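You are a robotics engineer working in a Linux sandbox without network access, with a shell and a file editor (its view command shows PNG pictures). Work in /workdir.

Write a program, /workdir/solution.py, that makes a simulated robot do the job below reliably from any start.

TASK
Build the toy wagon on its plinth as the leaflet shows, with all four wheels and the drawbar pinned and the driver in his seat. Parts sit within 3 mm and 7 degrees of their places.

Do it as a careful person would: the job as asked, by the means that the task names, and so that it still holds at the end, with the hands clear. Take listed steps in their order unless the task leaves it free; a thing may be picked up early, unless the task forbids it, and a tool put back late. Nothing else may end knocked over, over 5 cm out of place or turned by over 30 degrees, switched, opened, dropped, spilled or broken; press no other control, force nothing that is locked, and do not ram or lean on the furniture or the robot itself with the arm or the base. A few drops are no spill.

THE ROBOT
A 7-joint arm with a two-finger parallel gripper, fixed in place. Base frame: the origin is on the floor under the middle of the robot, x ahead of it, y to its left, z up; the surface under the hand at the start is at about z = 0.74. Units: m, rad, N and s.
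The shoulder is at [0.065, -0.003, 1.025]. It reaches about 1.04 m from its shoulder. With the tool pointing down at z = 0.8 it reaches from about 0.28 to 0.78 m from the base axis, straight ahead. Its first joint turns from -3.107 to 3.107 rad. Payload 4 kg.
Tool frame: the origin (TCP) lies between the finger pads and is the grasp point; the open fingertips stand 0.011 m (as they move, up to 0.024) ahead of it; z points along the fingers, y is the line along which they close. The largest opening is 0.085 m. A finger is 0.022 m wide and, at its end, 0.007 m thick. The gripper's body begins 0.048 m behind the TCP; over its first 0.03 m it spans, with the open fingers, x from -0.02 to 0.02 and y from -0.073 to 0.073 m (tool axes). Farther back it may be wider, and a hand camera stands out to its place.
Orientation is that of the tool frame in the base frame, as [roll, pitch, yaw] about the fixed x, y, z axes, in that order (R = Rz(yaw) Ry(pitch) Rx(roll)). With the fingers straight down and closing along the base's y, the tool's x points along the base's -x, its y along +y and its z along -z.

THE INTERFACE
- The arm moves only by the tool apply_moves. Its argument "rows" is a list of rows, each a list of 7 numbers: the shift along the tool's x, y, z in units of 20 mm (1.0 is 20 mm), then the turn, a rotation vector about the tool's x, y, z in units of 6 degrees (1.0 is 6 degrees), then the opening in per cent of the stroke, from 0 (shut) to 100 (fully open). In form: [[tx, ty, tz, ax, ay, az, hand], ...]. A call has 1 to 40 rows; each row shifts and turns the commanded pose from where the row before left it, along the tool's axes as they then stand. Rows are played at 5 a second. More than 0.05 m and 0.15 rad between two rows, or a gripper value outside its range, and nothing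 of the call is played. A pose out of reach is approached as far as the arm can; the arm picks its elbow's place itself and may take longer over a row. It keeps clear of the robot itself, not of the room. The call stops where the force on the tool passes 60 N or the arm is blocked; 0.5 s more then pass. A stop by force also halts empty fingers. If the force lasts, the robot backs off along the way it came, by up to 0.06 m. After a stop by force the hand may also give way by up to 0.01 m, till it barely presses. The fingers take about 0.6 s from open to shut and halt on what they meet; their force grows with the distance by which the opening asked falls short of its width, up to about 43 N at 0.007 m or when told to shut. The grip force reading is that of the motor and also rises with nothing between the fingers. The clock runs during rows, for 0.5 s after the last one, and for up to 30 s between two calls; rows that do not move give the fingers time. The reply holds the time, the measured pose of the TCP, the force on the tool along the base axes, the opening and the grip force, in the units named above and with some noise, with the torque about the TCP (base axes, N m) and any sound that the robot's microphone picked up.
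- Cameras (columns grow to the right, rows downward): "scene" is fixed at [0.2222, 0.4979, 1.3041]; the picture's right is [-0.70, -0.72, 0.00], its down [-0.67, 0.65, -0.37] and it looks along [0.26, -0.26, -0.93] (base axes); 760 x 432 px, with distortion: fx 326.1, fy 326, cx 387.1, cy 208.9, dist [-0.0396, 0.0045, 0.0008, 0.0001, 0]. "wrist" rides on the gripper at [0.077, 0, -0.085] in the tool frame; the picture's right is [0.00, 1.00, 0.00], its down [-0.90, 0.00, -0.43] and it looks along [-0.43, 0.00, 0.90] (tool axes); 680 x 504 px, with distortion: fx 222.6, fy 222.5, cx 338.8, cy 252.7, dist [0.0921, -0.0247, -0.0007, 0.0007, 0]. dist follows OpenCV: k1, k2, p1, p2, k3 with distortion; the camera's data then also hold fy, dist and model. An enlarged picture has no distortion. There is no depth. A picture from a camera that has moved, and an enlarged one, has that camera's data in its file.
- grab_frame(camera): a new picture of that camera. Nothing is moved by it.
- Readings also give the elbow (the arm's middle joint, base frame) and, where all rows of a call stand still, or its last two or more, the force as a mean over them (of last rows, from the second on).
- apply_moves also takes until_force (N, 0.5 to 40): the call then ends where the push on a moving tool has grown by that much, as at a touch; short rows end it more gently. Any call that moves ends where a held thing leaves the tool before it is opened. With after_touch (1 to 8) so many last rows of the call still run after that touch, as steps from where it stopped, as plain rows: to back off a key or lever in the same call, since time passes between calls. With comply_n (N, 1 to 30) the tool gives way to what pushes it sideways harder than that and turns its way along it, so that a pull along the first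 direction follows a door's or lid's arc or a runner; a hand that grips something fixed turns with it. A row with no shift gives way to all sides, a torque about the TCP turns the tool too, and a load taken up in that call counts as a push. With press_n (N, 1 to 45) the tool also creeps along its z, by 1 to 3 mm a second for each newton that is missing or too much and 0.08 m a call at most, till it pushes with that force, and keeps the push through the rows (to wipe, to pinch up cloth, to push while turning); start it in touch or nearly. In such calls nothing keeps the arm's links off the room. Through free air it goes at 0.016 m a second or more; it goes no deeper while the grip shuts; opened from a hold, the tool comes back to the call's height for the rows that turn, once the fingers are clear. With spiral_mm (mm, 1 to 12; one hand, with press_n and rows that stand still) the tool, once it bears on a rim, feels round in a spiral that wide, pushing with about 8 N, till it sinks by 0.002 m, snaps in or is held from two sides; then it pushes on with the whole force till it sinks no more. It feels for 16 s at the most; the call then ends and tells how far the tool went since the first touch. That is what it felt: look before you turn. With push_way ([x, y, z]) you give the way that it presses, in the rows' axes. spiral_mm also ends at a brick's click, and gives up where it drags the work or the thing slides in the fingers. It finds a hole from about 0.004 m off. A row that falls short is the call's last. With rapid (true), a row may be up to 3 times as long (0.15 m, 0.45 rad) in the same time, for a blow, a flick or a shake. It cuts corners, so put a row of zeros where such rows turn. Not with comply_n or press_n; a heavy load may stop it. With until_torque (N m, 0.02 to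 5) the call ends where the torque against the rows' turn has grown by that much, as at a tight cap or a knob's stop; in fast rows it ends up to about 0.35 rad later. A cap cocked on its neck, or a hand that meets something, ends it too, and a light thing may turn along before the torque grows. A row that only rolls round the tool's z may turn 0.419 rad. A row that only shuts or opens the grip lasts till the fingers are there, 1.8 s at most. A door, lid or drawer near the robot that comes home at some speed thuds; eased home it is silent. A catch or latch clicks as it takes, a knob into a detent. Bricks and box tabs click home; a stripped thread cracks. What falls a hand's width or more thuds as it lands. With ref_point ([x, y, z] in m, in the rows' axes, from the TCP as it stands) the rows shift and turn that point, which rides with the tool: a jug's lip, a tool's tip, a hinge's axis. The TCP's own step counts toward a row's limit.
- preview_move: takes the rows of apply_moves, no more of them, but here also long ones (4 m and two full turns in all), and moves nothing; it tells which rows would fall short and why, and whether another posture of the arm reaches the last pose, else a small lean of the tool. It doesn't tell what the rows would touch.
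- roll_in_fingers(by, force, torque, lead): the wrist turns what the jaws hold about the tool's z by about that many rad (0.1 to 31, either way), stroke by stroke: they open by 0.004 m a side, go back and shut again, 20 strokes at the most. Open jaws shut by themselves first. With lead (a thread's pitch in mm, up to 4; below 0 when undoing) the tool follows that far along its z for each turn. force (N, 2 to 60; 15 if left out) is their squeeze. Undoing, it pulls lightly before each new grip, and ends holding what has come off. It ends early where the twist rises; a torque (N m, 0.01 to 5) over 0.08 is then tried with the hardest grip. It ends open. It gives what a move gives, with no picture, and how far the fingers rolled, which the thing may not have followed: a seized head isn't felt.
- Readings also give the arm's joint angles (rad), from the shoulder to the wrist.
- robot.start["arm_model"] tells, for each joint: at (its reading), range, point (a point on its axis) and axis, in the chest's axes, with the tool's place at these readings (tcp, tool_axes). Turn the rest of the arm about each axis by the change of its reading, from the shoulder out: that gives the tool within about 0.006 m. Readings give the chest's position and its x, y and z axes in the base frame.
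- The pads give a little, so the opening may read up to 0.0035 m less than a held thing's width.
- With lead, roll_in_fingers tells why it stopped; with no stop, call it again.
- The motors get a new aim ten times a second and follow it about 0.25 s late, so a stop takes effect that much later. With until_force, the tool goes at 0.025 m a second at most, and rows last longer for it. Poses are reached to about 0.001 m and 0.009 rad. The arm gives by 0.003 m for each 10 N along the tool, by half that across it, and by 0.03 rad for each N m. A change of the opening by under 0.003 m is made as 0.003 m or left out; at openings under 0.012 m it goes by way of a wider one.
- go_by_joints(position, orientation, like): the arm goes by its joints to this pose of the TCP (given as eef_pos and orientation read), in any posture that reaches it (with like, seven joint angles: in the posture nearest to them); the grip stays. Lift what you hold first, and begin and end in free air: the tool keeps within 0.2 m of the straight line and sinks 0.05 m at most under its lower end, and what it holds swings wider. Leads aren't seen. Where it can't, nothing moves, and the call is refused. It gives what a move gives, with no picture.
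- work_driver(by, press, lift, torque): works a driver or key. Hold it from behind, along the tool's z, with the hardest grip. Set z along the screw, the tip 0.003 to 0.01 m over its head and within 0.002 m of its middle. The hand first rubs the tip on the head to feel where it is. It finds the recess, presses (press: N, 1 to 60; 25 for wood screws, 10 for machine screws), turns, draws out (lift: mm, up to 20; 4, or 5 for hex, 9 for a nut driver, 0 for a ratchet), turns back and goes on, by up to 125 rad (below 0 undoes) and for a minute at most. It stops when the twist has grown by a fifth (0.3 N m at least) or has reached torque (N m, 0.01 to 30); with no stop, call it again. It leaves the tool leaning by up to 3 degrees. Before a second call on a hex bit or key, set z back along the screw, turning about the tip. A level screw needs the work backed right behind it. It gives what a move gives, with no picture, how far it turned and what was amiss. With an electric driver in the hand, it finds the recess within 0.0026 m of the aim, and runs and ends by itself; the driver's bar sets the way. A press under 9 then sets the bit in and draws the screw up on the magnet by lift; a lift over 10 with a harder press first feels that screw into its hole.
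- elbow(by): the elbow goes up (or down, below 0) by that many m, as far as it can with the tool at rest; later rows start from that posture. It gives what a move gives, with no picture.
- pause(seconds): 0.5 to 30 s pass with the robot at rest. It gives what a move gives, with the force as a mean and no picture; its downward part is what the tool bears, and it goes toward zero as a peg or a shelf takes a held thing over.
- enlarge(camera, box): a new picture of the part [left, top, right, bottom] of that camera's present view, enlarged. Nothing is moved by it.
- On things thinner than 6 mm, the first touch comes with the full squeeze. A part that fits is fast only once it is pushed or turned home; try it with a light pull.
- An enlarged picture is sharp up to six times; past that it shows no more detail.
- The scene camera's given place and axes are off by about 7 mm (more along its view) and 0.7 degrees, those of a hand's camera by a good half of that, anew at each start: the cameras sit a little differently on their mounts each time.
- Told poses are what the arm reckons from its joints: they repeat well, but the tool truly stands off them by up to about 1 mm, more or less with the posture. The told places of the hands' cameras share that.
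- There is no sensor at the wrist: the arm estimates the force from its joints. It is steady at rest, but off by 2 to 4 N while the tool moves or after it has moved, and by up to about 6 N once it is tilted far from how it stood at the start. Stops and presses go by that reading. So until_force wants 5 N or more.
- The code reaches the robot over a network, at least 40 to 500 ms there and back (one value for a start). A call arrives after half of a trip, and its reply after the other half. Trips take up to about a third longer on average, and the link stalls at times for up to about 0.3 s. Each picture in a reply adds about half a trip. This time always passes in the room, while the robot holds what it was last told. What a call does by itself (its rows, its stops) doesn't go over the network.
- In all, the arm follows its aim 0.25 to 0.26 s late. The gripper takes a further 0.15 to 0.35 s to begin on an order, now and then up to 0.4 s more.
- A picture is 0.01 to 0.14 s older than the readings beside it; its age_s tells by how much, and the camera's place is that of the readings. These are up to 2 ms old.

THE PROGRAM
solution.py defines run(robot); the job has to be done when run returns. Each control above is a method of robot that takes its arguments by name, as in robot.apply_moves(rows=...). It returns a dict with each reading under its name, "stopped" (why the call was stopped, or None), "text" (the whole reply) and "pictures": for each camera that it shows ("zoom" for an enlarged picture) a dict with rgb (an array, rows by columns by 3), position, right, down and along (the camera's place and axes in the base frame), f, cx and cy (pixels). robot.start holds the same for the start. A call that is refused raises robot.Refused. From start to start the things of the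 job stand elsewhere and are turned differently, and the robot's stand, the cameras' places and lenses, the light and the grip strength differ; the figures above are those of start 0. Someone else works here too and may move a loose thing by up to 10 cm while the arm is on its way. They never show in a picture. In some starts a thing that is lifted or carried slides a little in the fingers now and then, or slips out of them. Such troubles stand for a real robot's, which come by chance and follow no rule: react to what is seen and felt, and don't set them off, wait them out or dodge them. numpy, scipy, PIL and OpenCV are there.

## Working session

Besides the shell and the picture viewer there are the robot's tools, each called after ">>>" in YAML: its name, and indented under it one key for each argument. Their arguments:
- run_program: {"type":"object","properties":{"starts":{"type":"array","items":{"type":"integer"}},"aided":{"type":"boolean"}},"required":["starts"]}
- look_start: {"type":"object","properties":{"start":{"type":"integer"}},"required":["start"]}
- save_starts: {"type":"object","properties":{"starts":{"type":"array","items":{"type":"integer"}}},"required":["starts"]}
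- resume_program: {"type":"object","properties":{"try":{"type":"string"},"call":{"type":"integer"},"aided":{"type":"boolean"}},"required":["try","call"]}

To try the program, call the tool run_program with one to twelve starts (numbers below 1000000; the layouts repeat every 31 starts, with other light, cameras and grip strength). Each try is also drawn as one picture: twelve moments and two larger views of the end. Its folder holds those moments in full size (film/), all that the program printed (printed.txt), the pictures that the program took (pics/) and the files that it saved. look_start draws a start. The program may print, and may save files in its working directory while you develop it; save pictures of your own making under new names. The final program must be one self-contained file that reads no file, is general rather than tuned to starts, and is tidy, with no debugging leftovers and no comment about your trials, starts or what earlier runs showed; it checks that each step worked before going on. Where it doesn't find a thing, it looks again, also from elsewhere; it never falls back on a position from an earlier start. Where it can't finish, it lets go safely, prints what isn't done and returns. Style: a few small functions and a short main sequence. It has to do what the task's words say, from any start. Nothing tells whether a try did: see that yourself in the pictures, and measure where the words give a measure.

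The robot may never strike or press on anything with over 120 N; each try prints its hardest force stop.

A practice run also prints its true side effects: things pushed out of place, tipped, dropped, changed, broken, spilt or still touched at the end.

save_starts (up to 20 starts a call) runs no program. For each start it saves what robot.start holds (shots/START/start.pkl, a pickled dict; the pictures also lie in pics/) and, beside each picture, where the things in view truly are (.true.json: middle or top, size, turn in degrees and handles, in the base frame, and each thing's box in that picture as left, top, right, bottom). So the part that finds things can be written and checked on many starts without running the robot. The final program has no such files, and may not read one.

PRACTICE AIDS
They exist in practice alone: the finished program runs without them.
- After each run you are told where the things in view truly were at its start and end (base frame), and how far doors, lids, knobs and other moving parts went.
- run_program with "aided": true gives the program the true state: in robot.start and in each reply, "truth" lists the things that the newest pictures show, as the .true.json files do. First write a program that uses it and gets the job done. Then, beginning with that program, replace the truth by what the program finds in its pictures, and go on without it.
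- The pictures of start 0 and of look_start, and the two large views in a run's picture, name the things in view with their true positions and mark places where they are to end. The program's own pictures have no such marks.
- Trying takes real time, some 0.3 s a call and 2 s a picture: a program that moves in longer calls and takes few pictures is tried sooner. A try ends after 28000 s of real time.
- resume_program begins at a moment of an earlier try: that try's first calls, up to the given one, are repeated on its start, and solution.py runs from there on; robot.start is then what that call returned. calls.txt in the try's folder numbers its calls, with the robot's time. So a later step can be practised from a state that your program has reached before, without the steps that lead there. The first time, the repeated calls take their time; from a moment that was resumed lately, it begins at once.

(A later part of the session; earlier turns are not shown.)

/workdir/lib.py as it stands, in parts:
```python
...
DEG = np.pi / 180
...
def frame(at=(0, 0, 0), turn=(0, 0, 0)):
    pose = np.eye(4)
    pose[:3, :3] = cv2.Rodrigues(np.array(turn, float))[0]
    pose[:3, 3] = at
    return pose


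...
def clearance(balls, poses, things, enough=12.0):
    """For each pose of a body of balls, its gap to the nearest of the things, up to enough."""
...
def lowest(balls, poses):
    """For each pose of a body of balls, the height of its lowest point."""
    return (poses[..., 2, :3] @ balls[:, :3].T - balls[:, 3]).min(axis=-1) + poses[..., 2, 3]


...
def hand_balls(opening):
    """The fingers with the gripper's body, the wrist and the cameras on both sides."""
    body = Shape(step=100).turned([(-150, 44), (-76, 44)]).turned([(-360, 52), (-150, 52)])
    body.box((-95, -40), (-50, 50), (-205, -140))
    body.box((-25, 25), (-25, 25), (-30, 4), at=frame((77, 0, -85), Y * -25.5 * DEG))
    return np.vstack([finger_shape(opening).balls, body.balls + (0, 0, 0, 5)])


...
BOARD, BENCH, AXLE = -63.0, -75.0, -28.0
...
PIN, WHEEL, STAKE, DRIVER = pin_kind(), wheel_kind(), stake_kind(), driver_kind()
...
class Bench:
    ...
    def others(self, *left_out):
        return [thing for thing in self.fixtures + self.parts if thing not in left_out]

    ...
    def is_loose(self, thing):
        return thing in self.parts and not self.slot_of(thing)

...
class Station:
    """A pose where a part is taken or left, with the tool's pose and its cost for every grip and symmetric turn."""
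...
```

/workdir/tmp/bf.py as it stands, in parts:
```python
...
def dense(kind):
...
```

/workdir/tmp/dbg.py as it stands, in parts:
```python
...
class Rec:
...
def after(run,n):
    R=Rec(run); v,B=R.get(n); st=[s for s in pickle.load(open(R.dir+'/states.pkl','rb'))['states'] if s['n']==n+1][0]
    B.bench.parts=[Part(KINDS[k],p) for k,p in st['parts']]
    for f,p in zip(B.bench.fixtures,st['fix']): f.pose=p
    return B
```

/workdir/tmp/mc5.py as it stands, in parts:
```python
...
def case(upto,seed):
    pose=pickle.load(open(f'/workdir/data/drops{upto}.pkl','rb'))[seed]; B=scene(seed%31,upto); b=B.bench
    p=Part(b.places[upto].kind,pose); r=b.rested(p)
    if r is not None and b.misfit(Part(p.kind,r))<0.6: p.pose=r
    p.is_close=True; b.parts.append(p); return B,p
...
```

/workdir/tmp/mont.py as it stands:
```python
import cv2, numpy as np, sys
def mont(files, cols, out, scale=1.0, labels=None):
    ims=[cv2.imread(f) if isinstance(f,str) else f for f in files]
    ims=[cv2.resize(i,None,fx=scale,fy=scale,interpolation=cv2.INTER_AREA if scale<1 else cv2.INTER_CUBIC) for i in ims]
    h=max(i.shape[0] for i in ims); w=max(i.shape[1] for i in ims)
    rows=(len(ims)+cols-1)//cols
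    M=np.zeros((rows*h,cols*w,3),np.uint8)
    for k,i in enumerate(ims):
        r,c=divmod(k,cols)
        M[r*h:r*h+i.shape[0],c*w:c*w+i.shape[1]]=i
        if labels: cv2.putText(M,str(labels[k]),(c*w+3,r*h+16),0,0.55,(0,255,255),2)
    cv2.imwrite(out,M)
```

>>> run_program:
  starts: [3104,6216,6230,6213,6202,6205,6208,6217,6219,6223]
  aided: true

```text
start 3104: the program ran to its end; ended at 4205 s after 1462 calls; force stops 0; side effects: none; picture: runs/044_start3104/film.png
truly, at the start (base frame, m): wooden linchpin middle [0.269, 0.542, 0.759], turned 110.0 degrees; wooden linchpin middle [0.483, 0.595, 0.759], turned 71.0 degrees; wooden linchpin middle [0.169, 0.538, 0.759], turned 174.0 degrees; wooden linchpin middle [0.604, 0.342, 0.759], turned -51.0 degrees; wagon wheel middle [0.326, 0.559, 0.783], turned 41.0 degrees; wagon wheel middle [0.393, 0.618, 0.783], turned 41.0 degrees; wagon wheel middle [0.583, 0.266, 0.783], turned 41.0 degrees; wagon wheel middle [0.651, 0.325, 0.783], turned 41.0 degrees; turned stake middle [0.235, 0.679, 0.789], turned -49.0 degrees; turned stake middle [0.269, 0.709, 0.789], turned -49.0 degrees; turned stake middle [0.265, 0.645, 0.789], turned -49.0 degrees; turned stake middle [0.299, 0.675, 0.789], turned -49.0 degrees; side rail middle [0.666, 0.233, 0.757], turned -49.0 degrees; side rail middle [0.744, 0.179, 0.757], turned -169.0 degrees; drawbar middle [0.252, 0.454, 0.757], turned 47.0 degrees; wagon seat middle [0.367, 0.524, 0.773], turned 56.0 degrees
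truly, at the end (base frame, m): wooden linchpin middle [0.428, 0.388, 0.812], turned -75.0 degrees; wooden linchpin middle [0.498, 0.347, 0.79], turned 163.0 degrees; wooden linchpin middle [0.396, 0.464, 0.79], turned -129.0 degrees; wooden linchpin middle [0.489, 0.545, 0.79], turned -148.0 degrees; wooden linchpin middle [0.591, 0.429, 0.79], turned -6.0 degrees; wagon wheel middle [0.407, 0.451, 0.787], turned -139.0 degrees; wagon wheel middle [0.501, 0.532, 0.787], turned 41.0 degrees; wagon wheel middle [0.487, 0.36, 0.787], turned 41.0 degrees; wagon wheel middle [0.58, 0.442, 0.787], turned -139.0 degrees; turned stake middle [0.469, 0.462, 0.837], turned -35.0 degrees; turned stake middle [0.574, 0.479, 0.837], turned -63.0 degrees; turned stake middle [0.537, 0.522, 0.837], turned 27.0 degrees; side rail middle [0.667, 0.233, 0.757], turned -49.0 degrees; side rail middle [0.745, 0.179, 0.757], turned -169.0 degrees; drawbar middle [0.398, 0.362, 0.792], turned -48.0 degrees; wagon seat middle [0.291, 0.493, 0.77], turned 161.0 degrees
127:Setback: MADE linchpin | 479:Setback: things have moved at the linchpin | 525:Setback: MADE linchpin | 542:Shove linchpin [-128.  -21.  -56.] [ -0. -10.   0.] [-0.  0. -1.] | 551:Shove linchpin [-127.  -25.  -56.] [ -0. -20.   0.] [-0.  0. -1.] | 643:Setback: MADE stake | 695:Setback: MADE stake | 804:Setback: no spare stake is to be seen | 880:Setback: no spare stake is to be seen | 953:Setback: no spare stake is to be seen | 1097:Setback: no spare stake is to be seen | 1168:Setback: no spare stake is to be seen | 1238:Setback: no spare stake is to be seen | 1311:Setback: no spare stake is to be seen | 1461:Setback: no spare stake is to be seen | 1462:Not done: stake, side rail, side rail, seat, driver | 1462 calls 4790s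 cpu 1287s

start 6216: the program ran to its end; ended at 3543 s after 1601 calls; force stops 0; side effects: none; picture: runs/044_start6216/film.png
truly, at the start (base frame, m): wooden linchpin middle [0.164, 0.575, 0.759], turned -82.0 degrees; wooden linchpin middle [0.173, 0.555, 0.757], turned -52.0 degrees; wooden linchpin middle [0.433, 0.594, 0.759], turned -31.0 degrees; wooden linchpin middle [0.796, 0.098, 0.759], turned 43.0 degrees; wooden linchpin middle [0.562, 0.148, 0.759], turned -180.0 degrees; wagon wheel middle [0.388, 0.493, 0.783], turned 49.0 degrees; wagon wheel middle [0.447, 0.561, 0.783], turned 49.0 degrees; wagon wheel middle [0.684, 0.239, 0.783], turned 49.0 degrees; wagon wheel middle [0.742, 0.307, 0.783], turned 49.0 degrees; turned stake middle [0.282, 0.599, 0.789], turned -41.0 degrees; turned stake middle [0.311, 0.633, 0.789], turned -41.0 degrees; turned stake middle [0.316, 0.57, 0.789], turned -41.0 degrees; turned stake middle [0.345, 0.604, 0.789], turned -41.0 degrees; side rail middle [0.904, 0.165, 0.757], turned 169.0 degrees; side rail middle [0.76, 0.196, 0.757], turned -97.0 degrees; drawbar middle [0.494, 0.26, 0.757], turned -149.0 degrees
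truly, at the end (base frame, m): wooden linchpin middle [0.552, 0.502, 0.79], turned -76.0 degrees; wooden linchpin middle [0.47, 0.409, 0.79], turned -119.0 degrees; wooden linchpin middle [0.511, 0.339, 0.812], turned -61.0 degrees; wooden linchpin middle [0.668, 0.4, 0.79], turned -14.0 degrees; wooden linchpin middle [0.587, 0.307, 0.79], turned -76.0 degrees; wagon wheel middle [0.656, 0.411, 0.787], turned 50.0 degrees; wagon wheel middle [0.564, 0.491, 0.787], turned -131.0 degrees; wagon wheel middle [0.574, 0.318, 0.787], turned 49.0 degrees; wagon wheel middle [0.483, 0.398, 0.787], turned -131.0 degrees; turned stake middle [0.625, 0.395, 0.781], turned -64.0 degrees; turned stake middle [0.345, 0.604, 0.789], turned -51.0 degrees; turned stake middle [0.328, 0.4, 0.76], turned 79.0 degrees; turned stake middle [0.316, 0.571, 0.789], turned 127.0 degrees; side rail middle [0.904, 0.165, 0.757], turned 169.0 degrees; side rail middle [0.76, 0.196, 0.757], turned -97.0 degrees; drawbar middle [0.485, 0.309, 0.792], turned -41.0 degrees
31:Setback: MADE wheel | 79:Setback: MADE wheel | 166:Setback: MADE wheel | 231:Setback: things have moved at the linchpin | 337:Setback: MADE linchpin | 509:Setback: the linchpin does not go in | 661:Setback: the linchpin does not go in | 792:Setback: the linchpin has slipped out of the fingers | 856:Setback: MADE linchpin | 969:Setback: MADE linchpin | 1128:Setback: MADE linchpin | 1146:Shove linchpin [-171.   28.  -58.] [ 6. -8. -0.] [-0.39 -0.31 -0.87] | 1156:Shove linchpin [-167.   23.  -58.] [  9. -11.  -0.] [ 0.15  0.09 -0.98] | 1166:Shove linchpin [-166.   21.  -58.] [  9. -11.  -0.] [-0.09  0.15 -0.98] | 1175:Shove linchpin [-159.    4.  -56.] [-21.  -8.   0.] [ 0.   -0.57 -0.82] | 1185:Uncover linchpin [-177.   -0.  -58.]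 drawbar | 1217:Setback: the drawbar has to go back on first | 1305:Setback: MADE stake | 1367:Setback: MADE stake | 1494:Setback: MADE stake | 1521:Shove stake [ 27. -48. -30.] [23. -0.  0.] [ 0.5  -0.29 -0.82] | 1530:Uncover stake [ 29. -48. -34.] stake | 1547:Uncover stake [ 29. -48. -34.] stake | 1567:Setback: no way is found to take the stake | 1601:Setback: no way is found to take the stake | 1601:WATCHDOG setbacks | 1601 calls 4158s cpu 417s

start 6230: the program ran to its end; ended at 2587 s after 1034 calls; force stops 0; side effects: none; picture: runs/044_start6230/film.png
truly, at the start (base frame, m): wooden linchpin middle [0.233, 0.707, 0.759], turned -166.0 degrees; wooden linchpin middle [0.432, 0.525, 0.759], turned -68.0 degrees; wooden linchpin middle [0.125, 0.641, 0.754], turned -110.0 degrees; wooden linchpin middle [0.362, 0.32, 0.759], turned -171.0 degrees; wooden linchpin middle [0.434, 0.27, 0.759], turned -22.0 degrees; wagon wheel middle [0.356, 0.529, 0.783], turned 48.0 degrees; wagon wheel middle [0.416, 0.596, 0.783], turned 48.0 degrees; wagon wheel middle [0.647, 0.27, 0.783], turned 48.0 degrees; wagon wheel middle [0.707, 0.337, 0.783], turned 48.0 degrees; turned stake middle [0.251, 0.637, 0.789], turned -42.0 degrees; turned stake middle [0.281, 0.67, 0.789], turned -42.0 degrees; turned stake middle [0.285, 0.607, 0.789], turned -42.0 degrees; turned stake middle [0.315, 0.64, 0.789], turned -42.0 degrees; side rail middle [0.66, 0.428, 0.757], turned -96.0 degrees; side rail middle [0.665, 0.232, 0.757], turned 140.0 degrees; drawbar middle [0.284, 0.399, 0.757], turned -119.0 degrees
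truly, at the end (base frame, m): wooden linchpin middle [0.553, 0.339, 0.79], turned 85.0 degrees; wooden linchpin middle [0.478, 0.371, 0.812], turned -13.0 degrees; wooden linchpin middle [0.437, 0.442, 0.79], turned -30.0 degrees; wooden linchpin middle [0.519, 0.535, 0.79], turned -115.0 degrees; wooden linchpin middle [0.635, 0.432, 0.79], turned -149.0 degrees; wagon wheel middle [0.449, 0.432, 0.787], turned -132.0 degrees; wagon wheel middle [0.532, 0.524, 0.787], turned 49.0 degrees; wagon wheel middle [0.623, 0.443, 0.787], turned 49.0 degrees; wagon wheel middle [0.541, 0.351, 0.787], turned -132.0 degrees; turned stake middle [0.51, 0.45, 0.837], turned -8.0 degrees; turned stake middle [0.612, 0.48, 0.837], turned -53.0 degrees; turned stake middle [0.552, 0.413, 0.837], turned -12.0 degrees; turned stake middle [0.57, 0.517, 0.837], turned -144.0 degrees; side rail middle [0.54, 0.483, 0.864], turned -42.0 degrees; side rail middle [0.582, 0.446, 0.864], turned 138.0 degrees; drawbar middle [0.452, 0.342, 0.792], turned -42.0 degrees
33:Setback: MADE wheel | 229:Setback: MADE linchpin | 373:Setback: MADE linchpin | 666:Setback: MADE stake | 713:Setback: MADE stake | 804:Setback: MADE side rail | 859:Setback: MADE side rail | 972:Setback: MADE seat | 1034:The wagon is built. | 1034 calls 2947s cpu 352s

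start 6213: the program ran to its end; ended at 2989 s after 1352 calls; force stops 0; side effects: none; picture: runs/044_start6213/film.png
truly, at the start (base frame, m): wooden linchpin middle [0.043, 0.473, 0.759], turned 157.0 degrees; wooden linchpin middle [0.237, 0.239, 0.759], turned -42.0 degrees; wooden linchpin middle [0.168, 0.69, 0.759], turned 44.0 degrees; wooden linchpin middle [0.257, 0.2, 0.759], turned -42.0 degrees; wooden linchpin middle [0.61, 0.053, 0.759], turned 92.0 degrees; wagon wheel middle [0.261, 0.464, 0.783], turned 41.0 degrees; wagon wheel middle [0.329, 0.524, 0.783], turned 41.0 degrees; wagon wheel middle [0.518, 0.17, 0.783], turned 41.0 degrees; wagon wheel middle [0.586, 0.23, 0.783], turned 41.0 degrees; turned stake middle [0.171, 0.585, 0.789], turned -49.0 degrees; turned stake middle [0.205, 0.614, 0.789], turned -49.0 degrees; turned stake middle [0.201, 0.551, 0.789], turned -49.0 degrees; turned stake middle [0.235, 0.58, 0.789], turned -49.0 degrees; side rail middle [0.585, 0.296, 0.757], turned -49.0 degrees; side rail middle [0.568, -0.031, 0.757], turned 79.0 degrees; drawbar middle [0.308, 0.414, 0.757], turned 130.0 degrees
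truly, at the end (base frame, m): wooden linchpin middle [0.526, 0.333, 0.79], turned -83.0 degrees; wooden linchpin middle [0.331, 0.368, 0.79], turned -105.0 degrees; wooden linchpin middle [0.425, 0.45, 0.79], turned -105.0 degrees; wooden linchpin middle [0.362, 0.293, 0.812], turned -143.0 degrees; wooden linchpin middle [0.433, 0.252, 0.79], turned -128.0 degrees; wagon wheel middle [0.342, 0.356, 0.787], turned 41.0 degrees; wagon wheel middle [0.436, 0.437, 0.787], turned 41.0 degrees; wagon wheel middle [0.422, 0.265, 0.787], turned -139.0 degrees; wagon wheel middle [0.515, 0.346, 0.787], turned 41.0 degrees; turned stake middle [0.404, 0.367, 0.837], turned -176.0 degrees; turned stake middle [0.509, 0.383, 0.837], turned -58.0 degrees; turned stake middle [0.441, 0.324, 0.837], turned 40.0 degrees; turned stake middle [0.472, 0.425, 0.837], turned -81.0 degrees; side rail middle [0.476, 0.354, 0.864], turned 131.0 degrees; side rail middle [0.438, 0.397, 0.864], turned 131.0 degrees; drawbar middle [0.332, 0.268, 0.792], turned -51.0 degrees
148:Setback: the fingers have missed the linchpin | 252:Setback: MADE linchpin | 406:Setback: MADE linchpin | 709:Setback: MADE stake | 818:Setback: MADE side rail | 884:Setback: MADE stake | 968:Fish side rail [-11. 156. -53.] 56 12 | 984:Shove side rail [ -28. -391.  -53.] [-0. 23. -0.] [ 0.  0. -1.] | 1046:Setback: MADE driver | 1071:Uncover driver [-6. -5. 11.] seat | 1088:Uncover driver [-6. -5. 11.] side rail | 1246:Setback: no spare driver is to be seen | 1352:The wagon is built. | 1352 calls 3565s cpu 490s

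start 6202: the program ran to its end; ended at 3598 s after 1581 calls; force stops 0; side effects: none; picture: runs/044_start6202/film.png
truly, at the start (base frame, m): wooden linchpin middle [0.159, 0.541, 0.759], turned -101.0 degrees; wooden linchpin middle [0.143, 0.353, 0.759], turned 153.0 degrees; wooden linchpin middle [0.576, 0.149, 0.759], turned -170.0 degrees; wooden linchpin middle [0.357, 0.305, 0.759], turned 23.0 degrees; wagon wheel middle [0.234, 0.502, 0.783], turned 50.0 degrees; wagon wheel middle [0.292, 0.57, 0.783], turned 50.0 degrees; wagon wheel middle [0.532, 0.25, 0.783], turned 50.0 degrees; wagon wheel middle [0.59, 0.319, 0.783], turned 50.0 degrees; turned stake middle [0.127, 0.607, 0.789], turned -40.0 degrees; turned stake middle [0.156, 0.641, 0.789], turned -40.0 degrees; turned stake middle [0.161, 0.578, 0.789], turned -40.0 degrees; turned stake middle [0.19, 0.612, 0.789], turned -40.0 degrees; side rail middle [0.675, 0.32, 0.757], turned -66.0 degrees; side rail middle [0.696, 0.159, 0.757], turned 116.0 degrees; drawbar middle [0.19, 0.686, 0.757], turned -126.0 degrees; wagon seat middle [0.307, 0.222, 0.773], turned -2.0 degrees
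truly, at the end (base frame, m): wooden linchpin middle [0.436, 0.318, 0.79], turned -7.0 degrees; wooden linchpin middle [0.516, 0.413, 0.79], turned -93.0 degrees; wagon wheel middle [0.41, 0.502, 0.787], turned -130.0 degrees; wagon wheel middle [0.422, 0.329, 0.787], turned -130.0 degrees; wagon wheel middle [0.502, 0.424, 0.787], turned -130.0 degrees; turned stake middle [0.433, 0.392, 0.837], turned 66.0 degrees; turned stake middle [0.49, 0.46, 0.837], turned -19.0 degrees; turned stake middle [0.39, 0.428, 0.837], turned 17.0 degrees; side rail middle [0.461, 0.426, 0.864], turned -40.0 degrees; side rail middle [0.419, 0.463, 0.864], turned 140.0 degrees; drawbar middle [0.334, 0.319, 0.792], turned -40.0 degrees; wagon chassis middle [0.416, 0.416, 0.795], turned -40.0 degrees; grey jig board middle [0.378, 0.369, 0.765], turned -40.0 degrees
127:Setback: MADE linchpin | 465:Setback: things have moved at the linchpin | 510:Setback: MADE linchpin | 537:Setback: the fingers have missed the linchpin | 664:Setback: MADE stake | 718:Setback: things have moved at the stake | 853:Setback: no spare wheel is to be seen | 941:Setback: no spare linchpin is to be seen | 979:Setback: MADE stake | 1095:Setback: MADE side rail | 1141:Uncover side rail [31.  6. 10.] side rail | 1154:Fish side rail [31.  6. 10.] 56 12 | 1170:Shove side rail [  -9. -390.  -53.] [ 0. 23.  0.] [ 0. -0. -1.] | 1196:Setback: the side rail has left its place | 1269:Setback: MADE driver | 1331:Setback: no spare driver is to be seen | 1389:Setback: no spare driver is to be seen | 1456:Setback: no spare driver is to be seen | 1518:Setback: no spare driver is to be seen | 1581:Setback: no spare driver is to be seen | 1581:WATCHDOG setbacks | 1581 calls 4150s cpu 570s

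start 6205: the program ran to its end; ended at 3434 s after 1294 calls; force stops 0; side effects: none; picture: runs/044_start6205/film.png
truly, at the start (base frame, m): wooden linchpin middle [0.131, 0.479, 0.759], turned -59.0 degrees; wooden linchpin middle [-0.024, 0.631, 0.759], turned -126.0 degrees; wooden linchpin middle [0.251, 0.398, 0.759], turned 76.0 degrees; wooden linchpin middle [0.492, 0.118, 0.759], turned 40.0 degrees; wooden linchpin middle [0.513, 0.382, 0.759], turned 40.0 degrees; wagon wheel middle [0.221, 0.548, 0.783], turned 51.0 degrees; wagon wheel middle [0.278, 0.618, 0.783], turned 51.0 degrees; wagon wheel middle [0.525, 0.303, 0.783], turned 51.0 degrees; wagon wheel middle [0.581, 0.373, 0.783], turned 51.0 degrees; turned stake middle [0.112, 0.651, 0.789], turned -39.0 degrees; turned stake middle [0.14, 0.686, 0.789], turned -39.0 degrees; turned stake middle [0.147, 0.623, 0.789], turned -39.0 degrees; turned stake middle [0.175, 0.658, 0.789], turned -39.0 degrees; side rail middle [0.642, 0.359, 0.757], turned -22.0 degrees; side rail middle [0.691, 0.204, 0.757], turned 159.0 degrees; drawbar middle [0.249, 0.468, 0.757], turned -38.0 degrees
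truly, at the end (base frame, m): wooden linchpin middle [0.383, 0.562, 0.79], turned -94.0 degrees; wooden linchpin middle [0.35, 0.397, 0.812], turned 91.0 degrees; wooden linchpin middle [0.306, 0.465, 0.79], turned 64.0 degrees; wooden linchpin middle [0.504, 0.466, 0.79], turned 131.0 degrees; wooden linchpin middle [0.427, 0.369, 0.79], turned -116.0 degrees; wagon wheel middle [0.319, 0.454, 0.787], turned 51.0 degrees; wagon wheel middle [0.396, 0.552, 0.787], turned -129.0 degrees; wagon wheel middle [0.415, 0.379, 0.787], turned -129.0 degrees; wagon wheel middle [0.491, 0.476, 0.787], turned -129.0 degrees; turned stake middle [0.434, 0.547, 0.837], turned -28.0 degrees; turned stake middle [0.478, 0.512, 0.837], turned 40.0 degrees; turned stake middle [0.454, 0.464, 0.823], turned -40.0 degrees; turned stake middle [0.379, 0.477, 0.837], turned 143.0 degrees; side rail middle [0.32, 0.592, 0.757], turned -33.0 degrees; side rail middle [0.691, 0.204, 0.757], turned 159.0 degrees; drawbar middle [0.326, 0.365, 0.792], turned -37.0 degrees
50:Setback: MADE wheel | 242:Setback: things have moved at the linchpin | 287:Setback: MADE linchpin | 398:Setback: MADE linchpin | 643:Setback: MADE linchpin | 823:Setback: the side rail has slipped out of the fingers | 855:Setback: MADE side rail | 892:Shove stake [ 55. 108. -56.] [11. -9. -0.] [ 0.17 -0.   -0.98] | 903:Shove stake [229.  47. -67.] [ 11. -17.   0.] [ 0.59  0.38 -0.71] | 913:Shove stake [ 59. 104. -56.] [11. -9.  0.] [ 0.5  -0.29 -0.82] | 957:Shove stake [232.  43. -68.] [ 5. -8.  0.] [ 0.59  0.38 -0.71] | 968:Shove stake [232.  43. -68.] [ 11. -17.   0.] [ 0.42  0.27 -0.87] | 981:Shove stake [237.  35. -68.] [ 11. -17.   0.] [ 0.42  0.27 -0.87] | 993:Setback: things have moved at the stake | 1064:Setback: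 MADE stake | 1122:Shove stake [238.  30. -68.] [ 17. -27.   0.] [ 0.42  0.27 -0.87] | 1142:Setback: MADE stake | 1176:Setback: the stake has left its place | 1204:Setback: the stake has left its place | 1293:Setback: no spare stake is to be seen | 1294:Not done: stake, side rail, side rail, seat, driver | 1294 calls 3677s cpu 514s

start 6208: the program ran to its end; ended at 3678 s after 1372 calls; force stops 0; side effects: none; picture: runs/044_start6208/film.png
truly, at the start (base frame, m): wooden linchpin middle [0.285, 0.734, 0.759], turned 44.0 degrees; wooden linchpin middle [0.273, 0.554, 0.759], turned -80.0 degrees; wooden linchpin middle [0.639, 0.066, 0.759], turned -107.0 degrees; wooden linchpin middle [0.676, 0.092, 0.759], turned 110.0 degrees; wagon wheel middle [0.323, 0.526, 0.783], turned 42.0 degrees; wagon wheel middle [0.39, 0.586, 0.783], turned 42.0 degrees; wagon wheel middle [0.584, 0.236, 0.783], turned 42.0 degrees; wagon wheel middle [0.651, 0.296, 0.783], turned 42.0 degrees; turned stake middle [0.231, 0.645, 0.789], turned -48.0 degrees; turned stake middle [0.265, 0.675, 0.789], turned -48.0 degrees; turned stake middle [0.261, 0.612, 0.789], turned -48.0 degrees; turned stake middle [0.295, 0.642, 0.789], turned -48.0 degrees; side rail middle [0.516, 0.298, 0.757], turned 125.0 degrees; side rail middle [0.8, 0.172, 0.757], turned 63.0 degrees; drawbar middle [0.228, 0.442, 0.757], turned 64.0 degrees; wagon seat middle [0.328, 0.298, 0.773], turned -67.0 degrees
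truly, at the end (base frame, m): wooden linchpin middle [0.426, 0.356, 0.812], turned 38.0 degrees; wooden linchpin middle [0.487, 0.514, 0.79], turned -83.0 degrees; wooden linchpin middle [0.589, 0.398, 0.79], turned 54.0 degrees; wooden linchpin middle [0.394, 0.432, 0.79], turned 76.0 degrees; wooden linchpin middle [0.496, 0.316, 0.79], turned -111.0 degrees; wagon wheel middle [0.498, 0.501, 0.787], turned 42.0 degrees; wagon wheel middle [0.485, 0.329, 0.787], turned -138.0 degrees; wagon wheel middle [0.405, 0.419, 0.787], turned -138.0 degrees; wagon wheel middle [0.578, 0.411, 0.787], turned -139.0 degrees; turned stake middle [0.467, 0.43, 0.837], turned -60.0 degrees; turned stake middle [0.571, 0.448, 0.837], turned -146.0 degrees; turned stake middle [0.884, 0.814, 0.748], turned 64.0 degrees; turned stake middle [0.535, 0.49, 0.837], turned 59.0 degrees; side rail middle [0.314, 0.388, 0.757], turned 103.0 degrees; side rail middle [0.8, 0.172, 0.757], turned 63.0 degrees; drawbar middle [0.397, 0.33, 0.792], turned -47.0 degrees
30:Setback: the wheel has slipped out of the fingers | 419:Setback: MADE linchpin | 439:Shove linchpin [-12. -58. -56.] [ -0. -14.   0.] [ 0.15 -0.09 -0.98] | 449:Shove linchpin [-13. -61. -58.] [ -0. -10.   0.] [-0.  0. -1.] | 458:Shove linchpin [-12. -67. -56.] [ -1. -20.   0.] [-0.  0. -1.] | 467:Shove linchpin [-13. -76. -56.] [ -2. -32.   0.] [-0.  0. -1.] | 556:Setback: the seat has slipped out of the fingers | 702:Setback: MADE stake | 820:Setback: the fingers have missed the stake | 936:Setback: no spare stake is to be seen | 1014:Setback: no spare stake is to be seen | 1089:Setback: no spare stake is to be seen | 1161:Setback: no spare stake is to be seen | 1225:Setback: no spare stake is to be seen | 1294:Setback: no spare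 stake is to be seen | 1371:Setback: no spare stake is to be seen | 1372:Not done: stake, side rail, side rail, seat, driver | 1372 calls 4279s cpu 899s

start 6217: the program ran to its end; ended at 2379 s after 1010 calls; force stops 0; side effects: none; picture: runs/044_start6217/film.png
truly, at the start (base frame, m): wooden linchpin middle [0.214, 0.546, 0.759], turned 146.0 degrees; wooden linchpin middle [0.256, 0.765, 0.759], turned -97.0 degrees; wooden linchpin middle [0.185, 0.765, 0.759], turned 30.0 degrees; wooden linchpin middle [0.677, 0.104, 0.759], turned 44.0 degrees; wooden linchpin middle [0.334, 0.267, 0.759], turned 74.0 degrees; wagon wheel middle [0.282, 0.535, 0.783], turned 43.0 degrees; wagon wheel middle [0.347, 0.596, 0.783], turned 43.0 degrees; wagon wheel middle [0.549, 0.251, 0.783], turned 43.0 degrees; wagon wheel middle [0.615, 0.313, 0.783], turned 43.0 degrees; turned stake middle [0.187, 0.651, 0.789], turned -47.0 degrees; turned stake middle [0.22, 0.682, 0.789], turned -47.0 degrees; turned stake middle [0.218, 0.619, 0.789], turned -47.0 degrees; turned stake middle [0.251, 0.65, 0.789], turned -47.0 degrees; side rail middle [0.584, 0.391, 0.757], turned -74.0 degrees; side rail middle [0.713, 0.245, 0.757], turned 3.0 degrees; drawbar middle [0.078, 0.667, 0.757], turned -47.0 degrees
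truly, at the end (base frame, m): wooden linchpin middle [0.355, 0.441, 0.79], turned -148.0 degrees; wooden linchpin middle [0.462, 0.329, 0.79], turned -102.0 degrees; wooden linchpin middle [0.389, 0.367, 0.812], turned -53.0 degrees; wooden linchpin middle [0.551, 0.415, 0.79], turned -58.0 degrees; wooden linchpin middle [0.444, 0.527, 0.79], turned 100.0 degrees; wagon wheel middle [0.367, 0.429, 0.787], turned 44.0 degrees; wagon wheel middle [0.456, 0.514, 0.787], turned -136.0 degrees; wagon wheel middle [0.45, 0.341, 0.787], turned 44.0 degrees; wagon wheel middle [0.54, 0.427, 0.787], turned 44.0 degrees; turned stake middle [0.467, 0.402, 0.837], turned 107.0 degrees; turned stake middle [0.428, 0.442, 0.837], turned -47.0 degrees; turned stake middle [0.532, 0.465, 0.837], turned -76.0 degrees; turned stake middle [0.493, 0.505, 0.837], turned -74.0 degrees; side rail middle [0.461, 0.474, 0.864], turned -46.0 degrees; side rail middle [0.499, 0.433, 0.864], turned -46.0 degrees; drawbar middle [0.361, 0.34, 0.792], turned -46.0 degrees
86:Setback: MADE wheel | 254:Setback: MADE linchpin | 397:Setback: MADE linchpin | 713:Setback: MADE stake | 760:Setback: MADE stake | 779:Shove stake [ 24. -86. -56.] [-10. -17.   0.] [-0.  0. -1.] | 807:Setback: things have moved at the stake | 910:Setback: MADE seat | 1010:The wagon is built. | 1010 calls 2703s cpu 275s

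start 6219: the program ran to its end; ended at 4198 s after 1530 calls; force stops 0; side effects: none; picture: runs/044_start6219/film.png
truly, at the start (base frame, m): wooden linchpin middle [0.245, 0.348, 0.759], turned 50.0 degrees; wooden linchpin middle [0.287, 0.156, 0.757], turned -112.0 degrees; wooden linchpin middle [0.087, 0.425, 0.759], turned 117.0 degrees; wooden linchpin middle [0.443, 0.052, 0.759], turned -164.0 degrees; wooden linchpin middle [0.713, -0.038, 0.759], turned 107.0 degrees; wagon wheel middle [0.287, 0.402, 0.783], turned 45.0 degrees; wagon wheel middle [0.35, 0.466, 0.783], turned 45.0 degrees; wagon wheel middle [0.563, 0.126, 0.783], turned 45.0 degrees; wagon wheel middle [0.626, 0.19, 0.783], turned 45.0 degrees; turned stake middle [0.188, 0.516, 0.789], turned -45.0 degrees; turned stake middle [0.22, 0.548, 0.789], turned -45.0 degrees; turned stake middle [0.22, 0.484, 0.789], turned -45.0 degrees; turned stake middle [0.252, 0.516, 0.789], turned -45.0 degrees; side rail middle [0.655, 0.036, 0.757], turned 85.0 degrees; side rail middle [0.64, 0.144, 0.757], turned -44.0 degrees; drawbar middle [0.161, 0.601, 0.757], turned 127.0 degrees
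truly, at the end (base frame, m): wooden linchpin middle [0.363, 0.312, 0.79], turned 81.0 degrees; wooden linchpin middle [0.45, 0.399, 0.79], turned -123.0 degrees; wooden linchpin middle [0.399, 0.238, 0.812], turned -17.0 degrees; wooden linchpin middle [0.472, 0.202, 0.79], turned -100.0 degrees; wooden linchpin middle [0.56, 0.29, 0.79], turned 146.0 degrees; wagon wheel middle [0.375, 0.299, 0.787], turned 45.0 degrees; wagon wheel middle [0.463, 0.387, 0.787], turned -135.0 degrees; wagon wheel middle [0.461, 0.214, 0.787], turned 45.0 degrees; wagon wheel middle [0.548, 0.302, 0.787], turned 45.0 degrees; turned stake middle [0.436, 0.315, 0.837], turned -45.0 degrees; turned stake middle [0.539, 0.339, 0.837], turned -45.0 degrees; turned stake middle [0.459, 0.275, 0.849], turned -86.0 degrees; turned stake middle [0.5, 0.378, 0.837], turned -90.0 degrees; side rail middle [0.655, 0.036, 0.757], turned 85.0 degrees; side rail middle [0.64, 0.144, 0.757], turned -44.0 degrees; drawbar middle [0.371, 0.211, 0.792], turned -45.0 degrees
155:Setback: the linchpin has slipped out of the fingers | 180:Astray [  96.   28.    4.  141.   52.   44. -176.] [-247.   83.   -7.] [-250.   81.   35.] [ 56.  47.   0. 137.  57.  50. 176.] | 181:Astray [  96.   28.    4.  141.   52.   44. -176.] [-247.   83.   -7.] [-250.   81.   35.] [ 56.  47.   0. 137.  57.  50. 176.] | 188:Setback: the fingers meet something on their way to the linchpin | 243:Setback: the linchpin has slid too far in the fingers | 270:Setback: things have moved at the linchpin | 295:Setback: things have moved at the linchpin | 381:Setback: things have moved at the linchpin | 488:Setback: things have moved at the linchpin | 752:Setback: MADE linchpin | 868:Setback: MADE stake | 959:Setback: MADE stake | 1040:Setback: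 no spare stake is to be seen | 1119:Setback: no spare stake is to be seen | 1201:Setback: no spare stake is to be seen | 1280:Setback: no spare stake is to be seen | 1365:Setback: no spare stake is to be seen | 1450:Setback: no spare stake is to be seen | 1530:Setback: no spare stake is to be seen | 1530:WATCHDOG setbacks | 1530 calls 4507s cpu 962s

start 6223: the program ran to its end; ended at 2013 s after 876 calls; force stops 0; side effects: none; picture: runs/044_start6223/film.png
truly, at the start (base frame, m): wooden linchpin middle [0.001, 0.419, 0.759], turned -142.0 degrees; wooden linchpin middle [0.139, 0.415, 0.759], turned -10.0 degrees; wooden linchpin middle [-0.006, 0.644, 0.757], turned -139.0 degrees; wooden linchpin middle [0.564, 0.086, 0.759], turned -88.0 degrees; wooden linchpin middle [0.461, 0.067, 0.759], turned -97.0 degrees; wagon wheel middle [0.174, 0.509, 0.783], turned 50.0 degrees; wagon wheel middle [0.231, 0.578, 0.783], turned 50.0 degrees; wagon wheel middle [0.474, 0.26, 0.783], turned 50.0 degrees; wagon wheel middle [0.532, 0.33, 0.783], turned 50.0 degrees; turned stake middle [0.065, 0.613, 0.789], turned -40.0 degrees; turned stake middle [0.094, 0.648, 0.789], turned -40.0 degrees; turned stake middle [0.1, 0.584, 0.789], turned -40.0 degrees; turned stake middle [0.129, 0.619, 0.789], turned -40.0 degrees; side rail middle [0.651, 0.151, 0.757], turned -16.0 degrees; side rail middle [0.632, 0.341, 0.757], turned -26.0 degrees; drawbar middle [0.187, 0.366, 0.757], turned -24.0 degrees
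truly, at the end (base frame, m): wooden linchpin middle [0.301, 0.356, 0.812], turned 69.0 degrees; wooden linchpin middle [0.336, 0.521, 0.79], turned 40.0 degrees; wooden linchpin middle [0.257, 0.425, 0.79], turned 175.0 degrees; wooden linchpin middle [0.456, 0.422, 0.79], turned 104.0 degrees; wooden linchpin middle [0.377, 0.327, 0.79], turned 85.0 degrees; wagon wheel middle [0.27, 0.414, 0.787], turned 51.0 degrees; wagon wheel middle [0.349, 0.51, 0.787], turned 51.0 degrees; wagon wheel middle [0.364, 0.338, 0.787], turned 51.0 degrees; wagon wheel middle [0.443, 0.433, 0.787], turned -125.0 degrees; turned stake middle [0.129, 0.619, 0.789], turned -39.0 degrees; turned stake middle [0.1, 0.585, 0.789], turned -42.0 degrees; turned stake middle [0.411, 0.406, 0.772], turned 4.0 degrees; turned stake middle [0.094, 0.648, 0.789], turned -73.0 degrees; side rail middle [0.651, 0.151, 0.757], turned -16.0 degrees; side rail middle [0.633, 0.342, 0.757], turned -26.0 degrees; drawbar middle [0.276, 0.326, 0.792], turned -40.0 degrees
108:Setback: the fingers have missed the linchpin | 159:Setback: MADE linchpin | 380:Setback: MADE linchpin | 662:Setback: MADE stake | 715:Uncover stake [ 21. -53. -42.] stake | 737:Uncover stake [ 21. -53. -42.] stake | 754:Uncover stake [ 21. -53. -42.] stake | 771:Setback: no way is found to take the stake | 788:Setback: no way is found to take the stake | 804:Setback: no way is found to take the stake | 821:Setback: no way is found to take the stake | 838:Setback: no way is found to take the stake | 856:Setback: no way is found to take the stake | 875:Setback: no way is found to take the stake | 876:Not done: stake, stake, stake, stake, side rail, side rail, seat, driver | 876 calls 2471s cpu 312s
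```

```bash
cd /workdir
cat tmp/tr.py tmp/show.py | head -40; export OMP_NUM_THREADS=1; for a in "044_start3104 stake" "044_start6208 stake" "044_start6202 driver"; do echo $a; python3 tmp/tr.py $a | tail -5 | cut -c1-200; done
```

```text
from dbg import *
# tr.py run word [minmove] : true track of things
run,word=sys.argv[1:3]; mv=float(sys.argv[3]) if len(sys.argv)>3 else 4
d=pickle.load(open(f'/workdir/runs/{run}/states.pkl','rb'))
T={int(l.split()[0]):float(l.split()[1]) for l in open(f'/workdir/runs/{run}/calls.txt') if l[0].isdigit()}
seen=[]
for st in d['states']:
    if np.allclose(st['origin'],np.eye(4)): continue
    for t in st['truth'] or []:
        if word in t['name']:
            c=moved(inv(st['origin']),1000*np.array(t['centre']))
            if c[2]<-45 and not any(norm(c-q)<mv for q in seen):
                seen.append(c); print(st['n'],T.get(st['n']),c.round(),round(t['tilt']),round(t['yaw']-heading(st['origin'][:3,0])/DEG),end=' | ')
print()
from dbg import *
# show.py run:n ... : pictures with the model as it stood one call later
ims=[];L=[]
for a in sys.argv[1:]:
    run,n=a.split(':'); n=int(n); R=Rec(run); v,B=R.get(n)
    nx=[s for s in pickle.load(open(R.dir+'/states.pkl','rb'))['states'] if s['n']==n+1]
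    if nx:
        st=nx[0]; B.bench.parts=[Part(KINDS[k],p) for k,p in st['parts']]
        for f,p in zip(B.bench.fixtures,st['fix']): f.pose=p
        if st['held'] and B.held: B.held.pose=B.arm.tool@st['held'][1]
    T=B.bench.parts+([B.held] if B.held else [])
    ims.append(overlay(v,T,B.bench.others()+T[-1:],gain=150/np.percentile(v.rgb,70))); L.append(a)
    if B.held: print(a,[t for t in R.truth(n) if norm(t[1]-B.held.middle)<40],B.held.middle)
mont(ims,min(len(ims),2 if len(ims)<5 else 3),'/workdir/tmp/a.png',0.85 if len(ims)<5 else 0.7,L)
044_start3104 stake
642 1525.8 [ 162. -122.  -67.] 89 -208 | 643 1527.4 [ 429. -272.  -67.] 90 -29 | 644 1531.7 [ 537. -332.  -67.] 90 -209 | 
044_start6208 stake
818 1998.1 [   9. -106.  -55.] 90 31 | 819 1999.4 [531.  19. -67.] 90 22 | 819 1999.4 [  14. -104.  -55.] 90 31 | 820 2000.4 [559.  31. -67.] 90 22 | 858 2105.0 [  40. -271.  -56.] 90 -181 | 
044_start6202 driver
```

```bash
cd /workdir && cat tmp/lg.sh tmp/dbg.py | cut -c1-200; tmp/lg.sh 044_start6208 808 821 'examine|host' | cut -c1-160; tmp/lg.sh 044_start3104 636 644 'examine|host' | cut -c1-160
```

```text
#!/bin/bash
# lg.sh run from to : log lines without survey noise
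awk -v a=${2:-0} -v b=${3:-9999} '$1>=a && $1<=b' /workdir/runs/$1/log.txt | awk '{c[$1]++; L[NR]=$0; N[NR]=$1} END{for(i=1;i<=NR;i++) if(c[N[i]]<20 || L[i] !~ /host|examine|blob/) print L[i]}' | grep
import sys,json,glob,time,pickle; sys.path.insert(0,'/workdir'); sys.path.insert(0,'/workdir/tmp')
from lib import *
import lib
from mont import mont
np.set_printoptions(precision=2,suppress=True,linewidth=170)
def loadpic(f):
    c=json.load(open(f.replace('.png','.json'))); c['rgb']=cv2.imread(f)[...,::-1].copy()
    for k in('position','right','down','along'): c[k]=np.array(c[k])
    return c
def overlay(view,things,others=(),gain=1.3,sc=1,im=None):
    if im is None: im=cv2.resize(np.clip(view.rgb[...,::-1]*gain,0,255).astype(np.uint8),None,fx=sc,fy=sc,interpolation=cv2.INTER_CUBIC)
    for t in things:
        p,o,g,f,gr=match_edges(t,view,[x for x in others if x is not t],0.6)
        for q,gg,ff,r in zip(view.pixels(p),g,f,gr):
            cv2.circle(im,tuple(np.round(((q+0.5)*sc-0.5)*8).astype(int)),8,(0,255,0) if ff and abs(gg)<0.3+0.8*r else (255,0,255),-1,cv2.LINE_AA,3)
    return im
def survey(s):
    d=pickle.load(open(f'/workdir/data/survey/{s}.pkl','rb'))
    V=[View(dict(rgb=v['rgb'],f=v['f'],cx=v['centre'][0],cy=v['centre'][1]),v['camera'],Thing(finger_shape(85),v['tool']),d['white']) for v in d['views']]
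    T=[]
    for v in d['views']:
        tr=v['truth']; tr=tr['things'] if isinstance(tr,dict) else tr
        for t in tr:
            c=moved(inv(d['W']),1000*np.array(t['centre']))
            if not any(n==t['name'] and norm(c-q)<9 for n,q,_ in T): T.append((t['name'],c,t))
    return d,V,T
class Rec:
    def __init__(s,run):
        s.dir='/workdir/runs/'+run; d=pickle.load(open(s.dir+'/states.pkl','rb')); s.start=d['start']; d['states']=[x for x in d['states'] if x['pos'] is not None]; s.S={x['n']:x for x in d['states']}
        F=sorted(glob.glob(s.dir+'/pics/*_zoom.png'),key=lambda f:int(f.split('/')[-1].split('_')[0]))
        k=next(i for i,f in enumerate(F) if np.allclose(json.load(open(f[:-3]+'json'))['position'],d['states'][0]['pos'],atol=1e-6))
        s.F=dict(zip(s.S,F[k:]))
    def get(s,n):
        st=s.S[n]; arm=Arm(s); arm.rebase(st['origin']); arm.mount_error=st['err']; arm.white=st['white']; arm.opening=st['opening']; arm.joints=st['joints']
        v=arm.view_of(loadpic(s.F[n])); B=Builder(arm); b=B.bench
        b.parts=[Part(KINDS[k],p) for k,p in st['parts']]
        for f,p in zip(b.fixtures,st['fix']): f.pose=p
        if st['held']:
            k,B.grasp,B.width=st['held']; B.held=Part(KINDS[k],arm.tool@B.grasp)
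        return v,B
    def raw(s,n): return cv2.imread(s.F[n])
    def truth(s,n):
        st=s.S[n]; return [(t['name'],moved(inv(st['origin']),1000*np.array(t['centre'])).round(1),t['tilt'],round(t['yaw']-heading(st['origin'][:3,0])/DEG)) for t in st['truth'] or []]
def after(run,n):
    R=Rec(run); v,B=R.get(n); st=[s for s in pickle.load(open(R.dir+'/states.pkl','rb'))['states'] if s['n']==n+1][0]
    B.bench.parts=[Part(KINDS[k],p) for k,p in st['parts']]
    for f,p in zip(B.bench.fixtures,st['fix']): f.pose=p
    return B
 808 blob stake [46.4 48.2 6.9] [0.99 0.05 -0.13] 0.12
 808 wood [67.2 28. 7.4] [0.13 -0.99 0. ] 0.9
 808 route 24.8 [([63, 62, 7], 96, [-8, -29, -12])]
 808 STEP 13 stake
 808 route 24.8 [([63, 62, 7], 96, [-8, -29, -12])]
 812 wood [67. 28. 7.5] [0.13 -0.99 0. ] 0.89
 812 STEP 13 stake
 812 route 24.7 [([63, 62, 7], 96, [-8, -29, -12])]
 814 track stake [67.6 27.2 7.7] 0.82
 818 shut 0 of 10 [0.1 -0.2 0.3] [-0.4 2.2 0.2]
 820 Setback: the fingers have missed the stake
 638 shut 14.9 of 15 [0. 0.2 0.4] [1.2 1.2 1. ]
 643 Setback: MADE stake
```

```bash
cd /workdir/tmp && export OMP_NUM_THREADS=1 && cat > q4.py <<'P'
from dbg import *
def last(run,n):
    R=Rec(run); m=max(k for k in R.S if k<=n); return after(run,m),m
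if __name__=='__main__':
  for run,n in (('044_start6216',1521),('044_start6216',1530),('044_start6223',715)):
    B,m=last(run,n); b=B.bench
    for p in b.parts:
        if p.kind is STAKE and b.is_loose(p): print(run,m,(p.middle+p.half_axis).round(),(p.middle-p.half_axis).round(),B.arm.shoulder.round())
P
python3 q4.py; python3 show.py 044_start6216:1530 044_start6223:715 044_start6219:1040 044_start6205:1293
```

```text
044_start6216 1521 [ 41. -46.   1.] [ 13. -50. -61.] [-645.  119.  210.]
044_start6216 1530 [  8. -51. -61.] [ 50. -45.  -8.] [-645.  119.  210.]
044_start6223 715 [ -6. -64. -59.] [ 48. -41. -25.] [-512.  -44.  210.]
```

View /workdir/tmp/a.png

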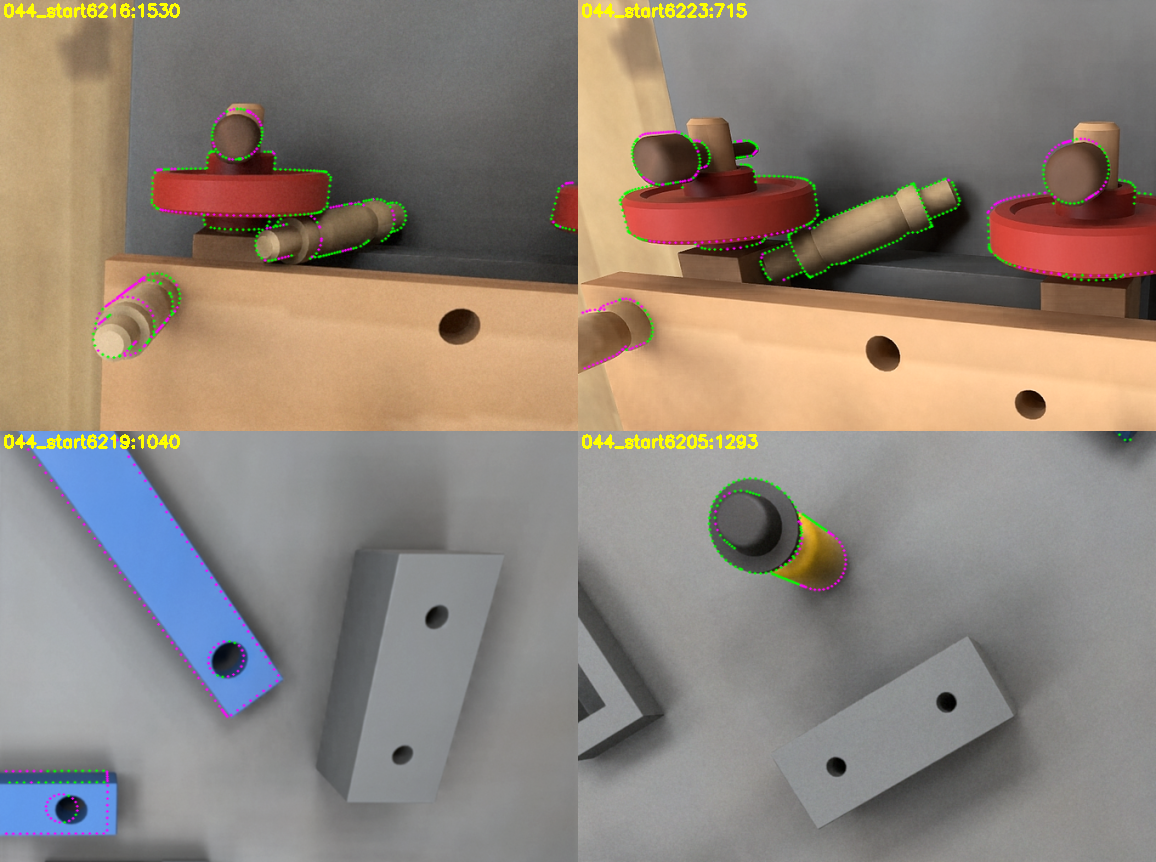

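```bash
cd /workdir/tmp && export OMP_NUM_THREADS=1 && cat > bf2.py <<'P'
from bf import *
from q4 import last
K,D=dense(STAKE); K.same=np.array([frame(turn=Z*a*DEG) for a in np.arange(0,360,7.5)])
def job(a):
    if isinstance(a[0],str):
        B,m=last(*a); b=B.bench; p=[p for p in b.parts if p.kind is STAKE and b.is_loose(p)][0]
    else: B,p=case(*a); b=B.bench
    b.parts=[q for q in b.parts if q is p or q.kind is not STAKE]
    st=Station(B.arm,K,p.pose,2*Z,part=p); things=b.others(p); ok=np.isfinite(st.costs); gap=np.zeros(ok.shape)
    for w in np.unique(K.widths):
        ch=(K.widths==w)&ok; ok[ch]=lowest(hand_balls(w+5),st.tools[ch])>BOARD+0.3
        ch=(K.widths==w)&ok; T=st.tools[ch]
        gap[ch]=np.concatenate([clearance(hand_balls(w+5),t,things,4) for t in np.array_split(T,30)])
    s=f'{a} n {(gap>0.5).sum()} n2 {(gap>2).sum()} '
    for g in np.argsort(-gap.max(0))[:30:5]: k=gap[:,g].argmax(); s+=f'{D[g]} {gap[k,g]:.1f} {st.tools[k,g,:3,2].round(1)}; '
    return s
with mp.Pool(2) as P:
    for l in P.imap(job,[('044_start6216',1521),('044_start6216',1530),('044_start6223',715),(13,85),(10,52),(13,78)]): print(l,flush=True)
P
timeout 580 python3 bf2.py
```

```text
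('044_start6216', 1521) n 0 n2 0 (-90, 29, 15) 0.0 [-0.4 -0.1 -0.9]; (-90, 29, 15) 0.0 [-0.4 -0.1 -0.9]; (-90, 28, 15) 0.0 [-0.4 -0.1 -0.9]; (-90, 26, 15) 0.0 [-0.4 -0.1 -0.9]; (-90, 23, 15) 0.0 [-0.4 -0.1 -0.9]; (-90, 21, 15) 0.0 [-0.4 -0.1 -0.9]; 
('044_start6216', 1530) n 0 n2 0 (-90, 29, 15) 0.0 [0.6 0.1 0.8]; (-90, 29, 15) 0.0 [0.6 0.1 0.8]; (-90, 28, 15) 0.0 [0.6 0.1 0.8]; (-90, 26, 15) 0.0 [0.6 0.1 0.8]; (-90, 23, 15) 0.0 [0.6 0.1 0.8]; (-90, 21, 15) 0.0 [0.6 0.1 0.8]; 
('044_start6223', 715) n 48 n2 4 (10, 38, 15) 2.4 [-0.1  0.7 -0.7]; (0, 36, 15) 1.7 [ 0.1  0.8 -0.6]; (20, 38, 15) 1.5 [-0.2  0.6 -0.7]; (10, 36, 15) 1.1 [-0.   0.6 -0.8]; (10, 41, 15) 0.9 [-0.   0.6 -0.8]; (20, 36, 15) 0.8 [-0.1  0.5 -0.9]; 
(13, 85) n 0 n2 0 (30, 5, 10) 0.0 [-1.   0.3  0.1]; (30, 15, 15) 0.0 [-1.   0.3  0.1]; (30, 15, 15) 0.0 [-1.   0.3  0.1]; (30, 5, 10) 0.0 [-1.   0.3  0.1]; (30, 14, 15) 0.0 [-1.   0.3  0.1]; (30, 34, 15) 0.0 [-1.   0.3  0.1]; 
(10, 52) n 90 n2 20 (10, 34, 15) 4.0 [-0.2  0.8 -0.6]; (0, 32, 15) 3.4 [-0.   0.8 -0.6]; (10, 35, 15) 2.3 [-0.1  0.7 -0.7]; (20, 31, 15) 2.0 [-0.2  0.6 -0.7]; (0, 33, 15) 1.6 [ 0.1  0.8 -0.6]; (20, 29, 15) 1.5 [-0.2  0.5 -0.8]; 
(13, 78) n 0 n2 0 (-70, 19, 15) 0.2 [ 0.1 -0.2 -1. ]; (30, 15, 15) 0.0 [-0.8  0.6  0. ]; (30, 14, 15) 0.0 [-0.8  0.6  0. ]; (30, 15, 15) 0.0 [-0.8  0.6  0. ]; (30, 15, 15) 0.0 [-0.8  0.6  0. ]; (30, 15, 15) 0.0 [-0.8  0.6  0. ]; 
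```

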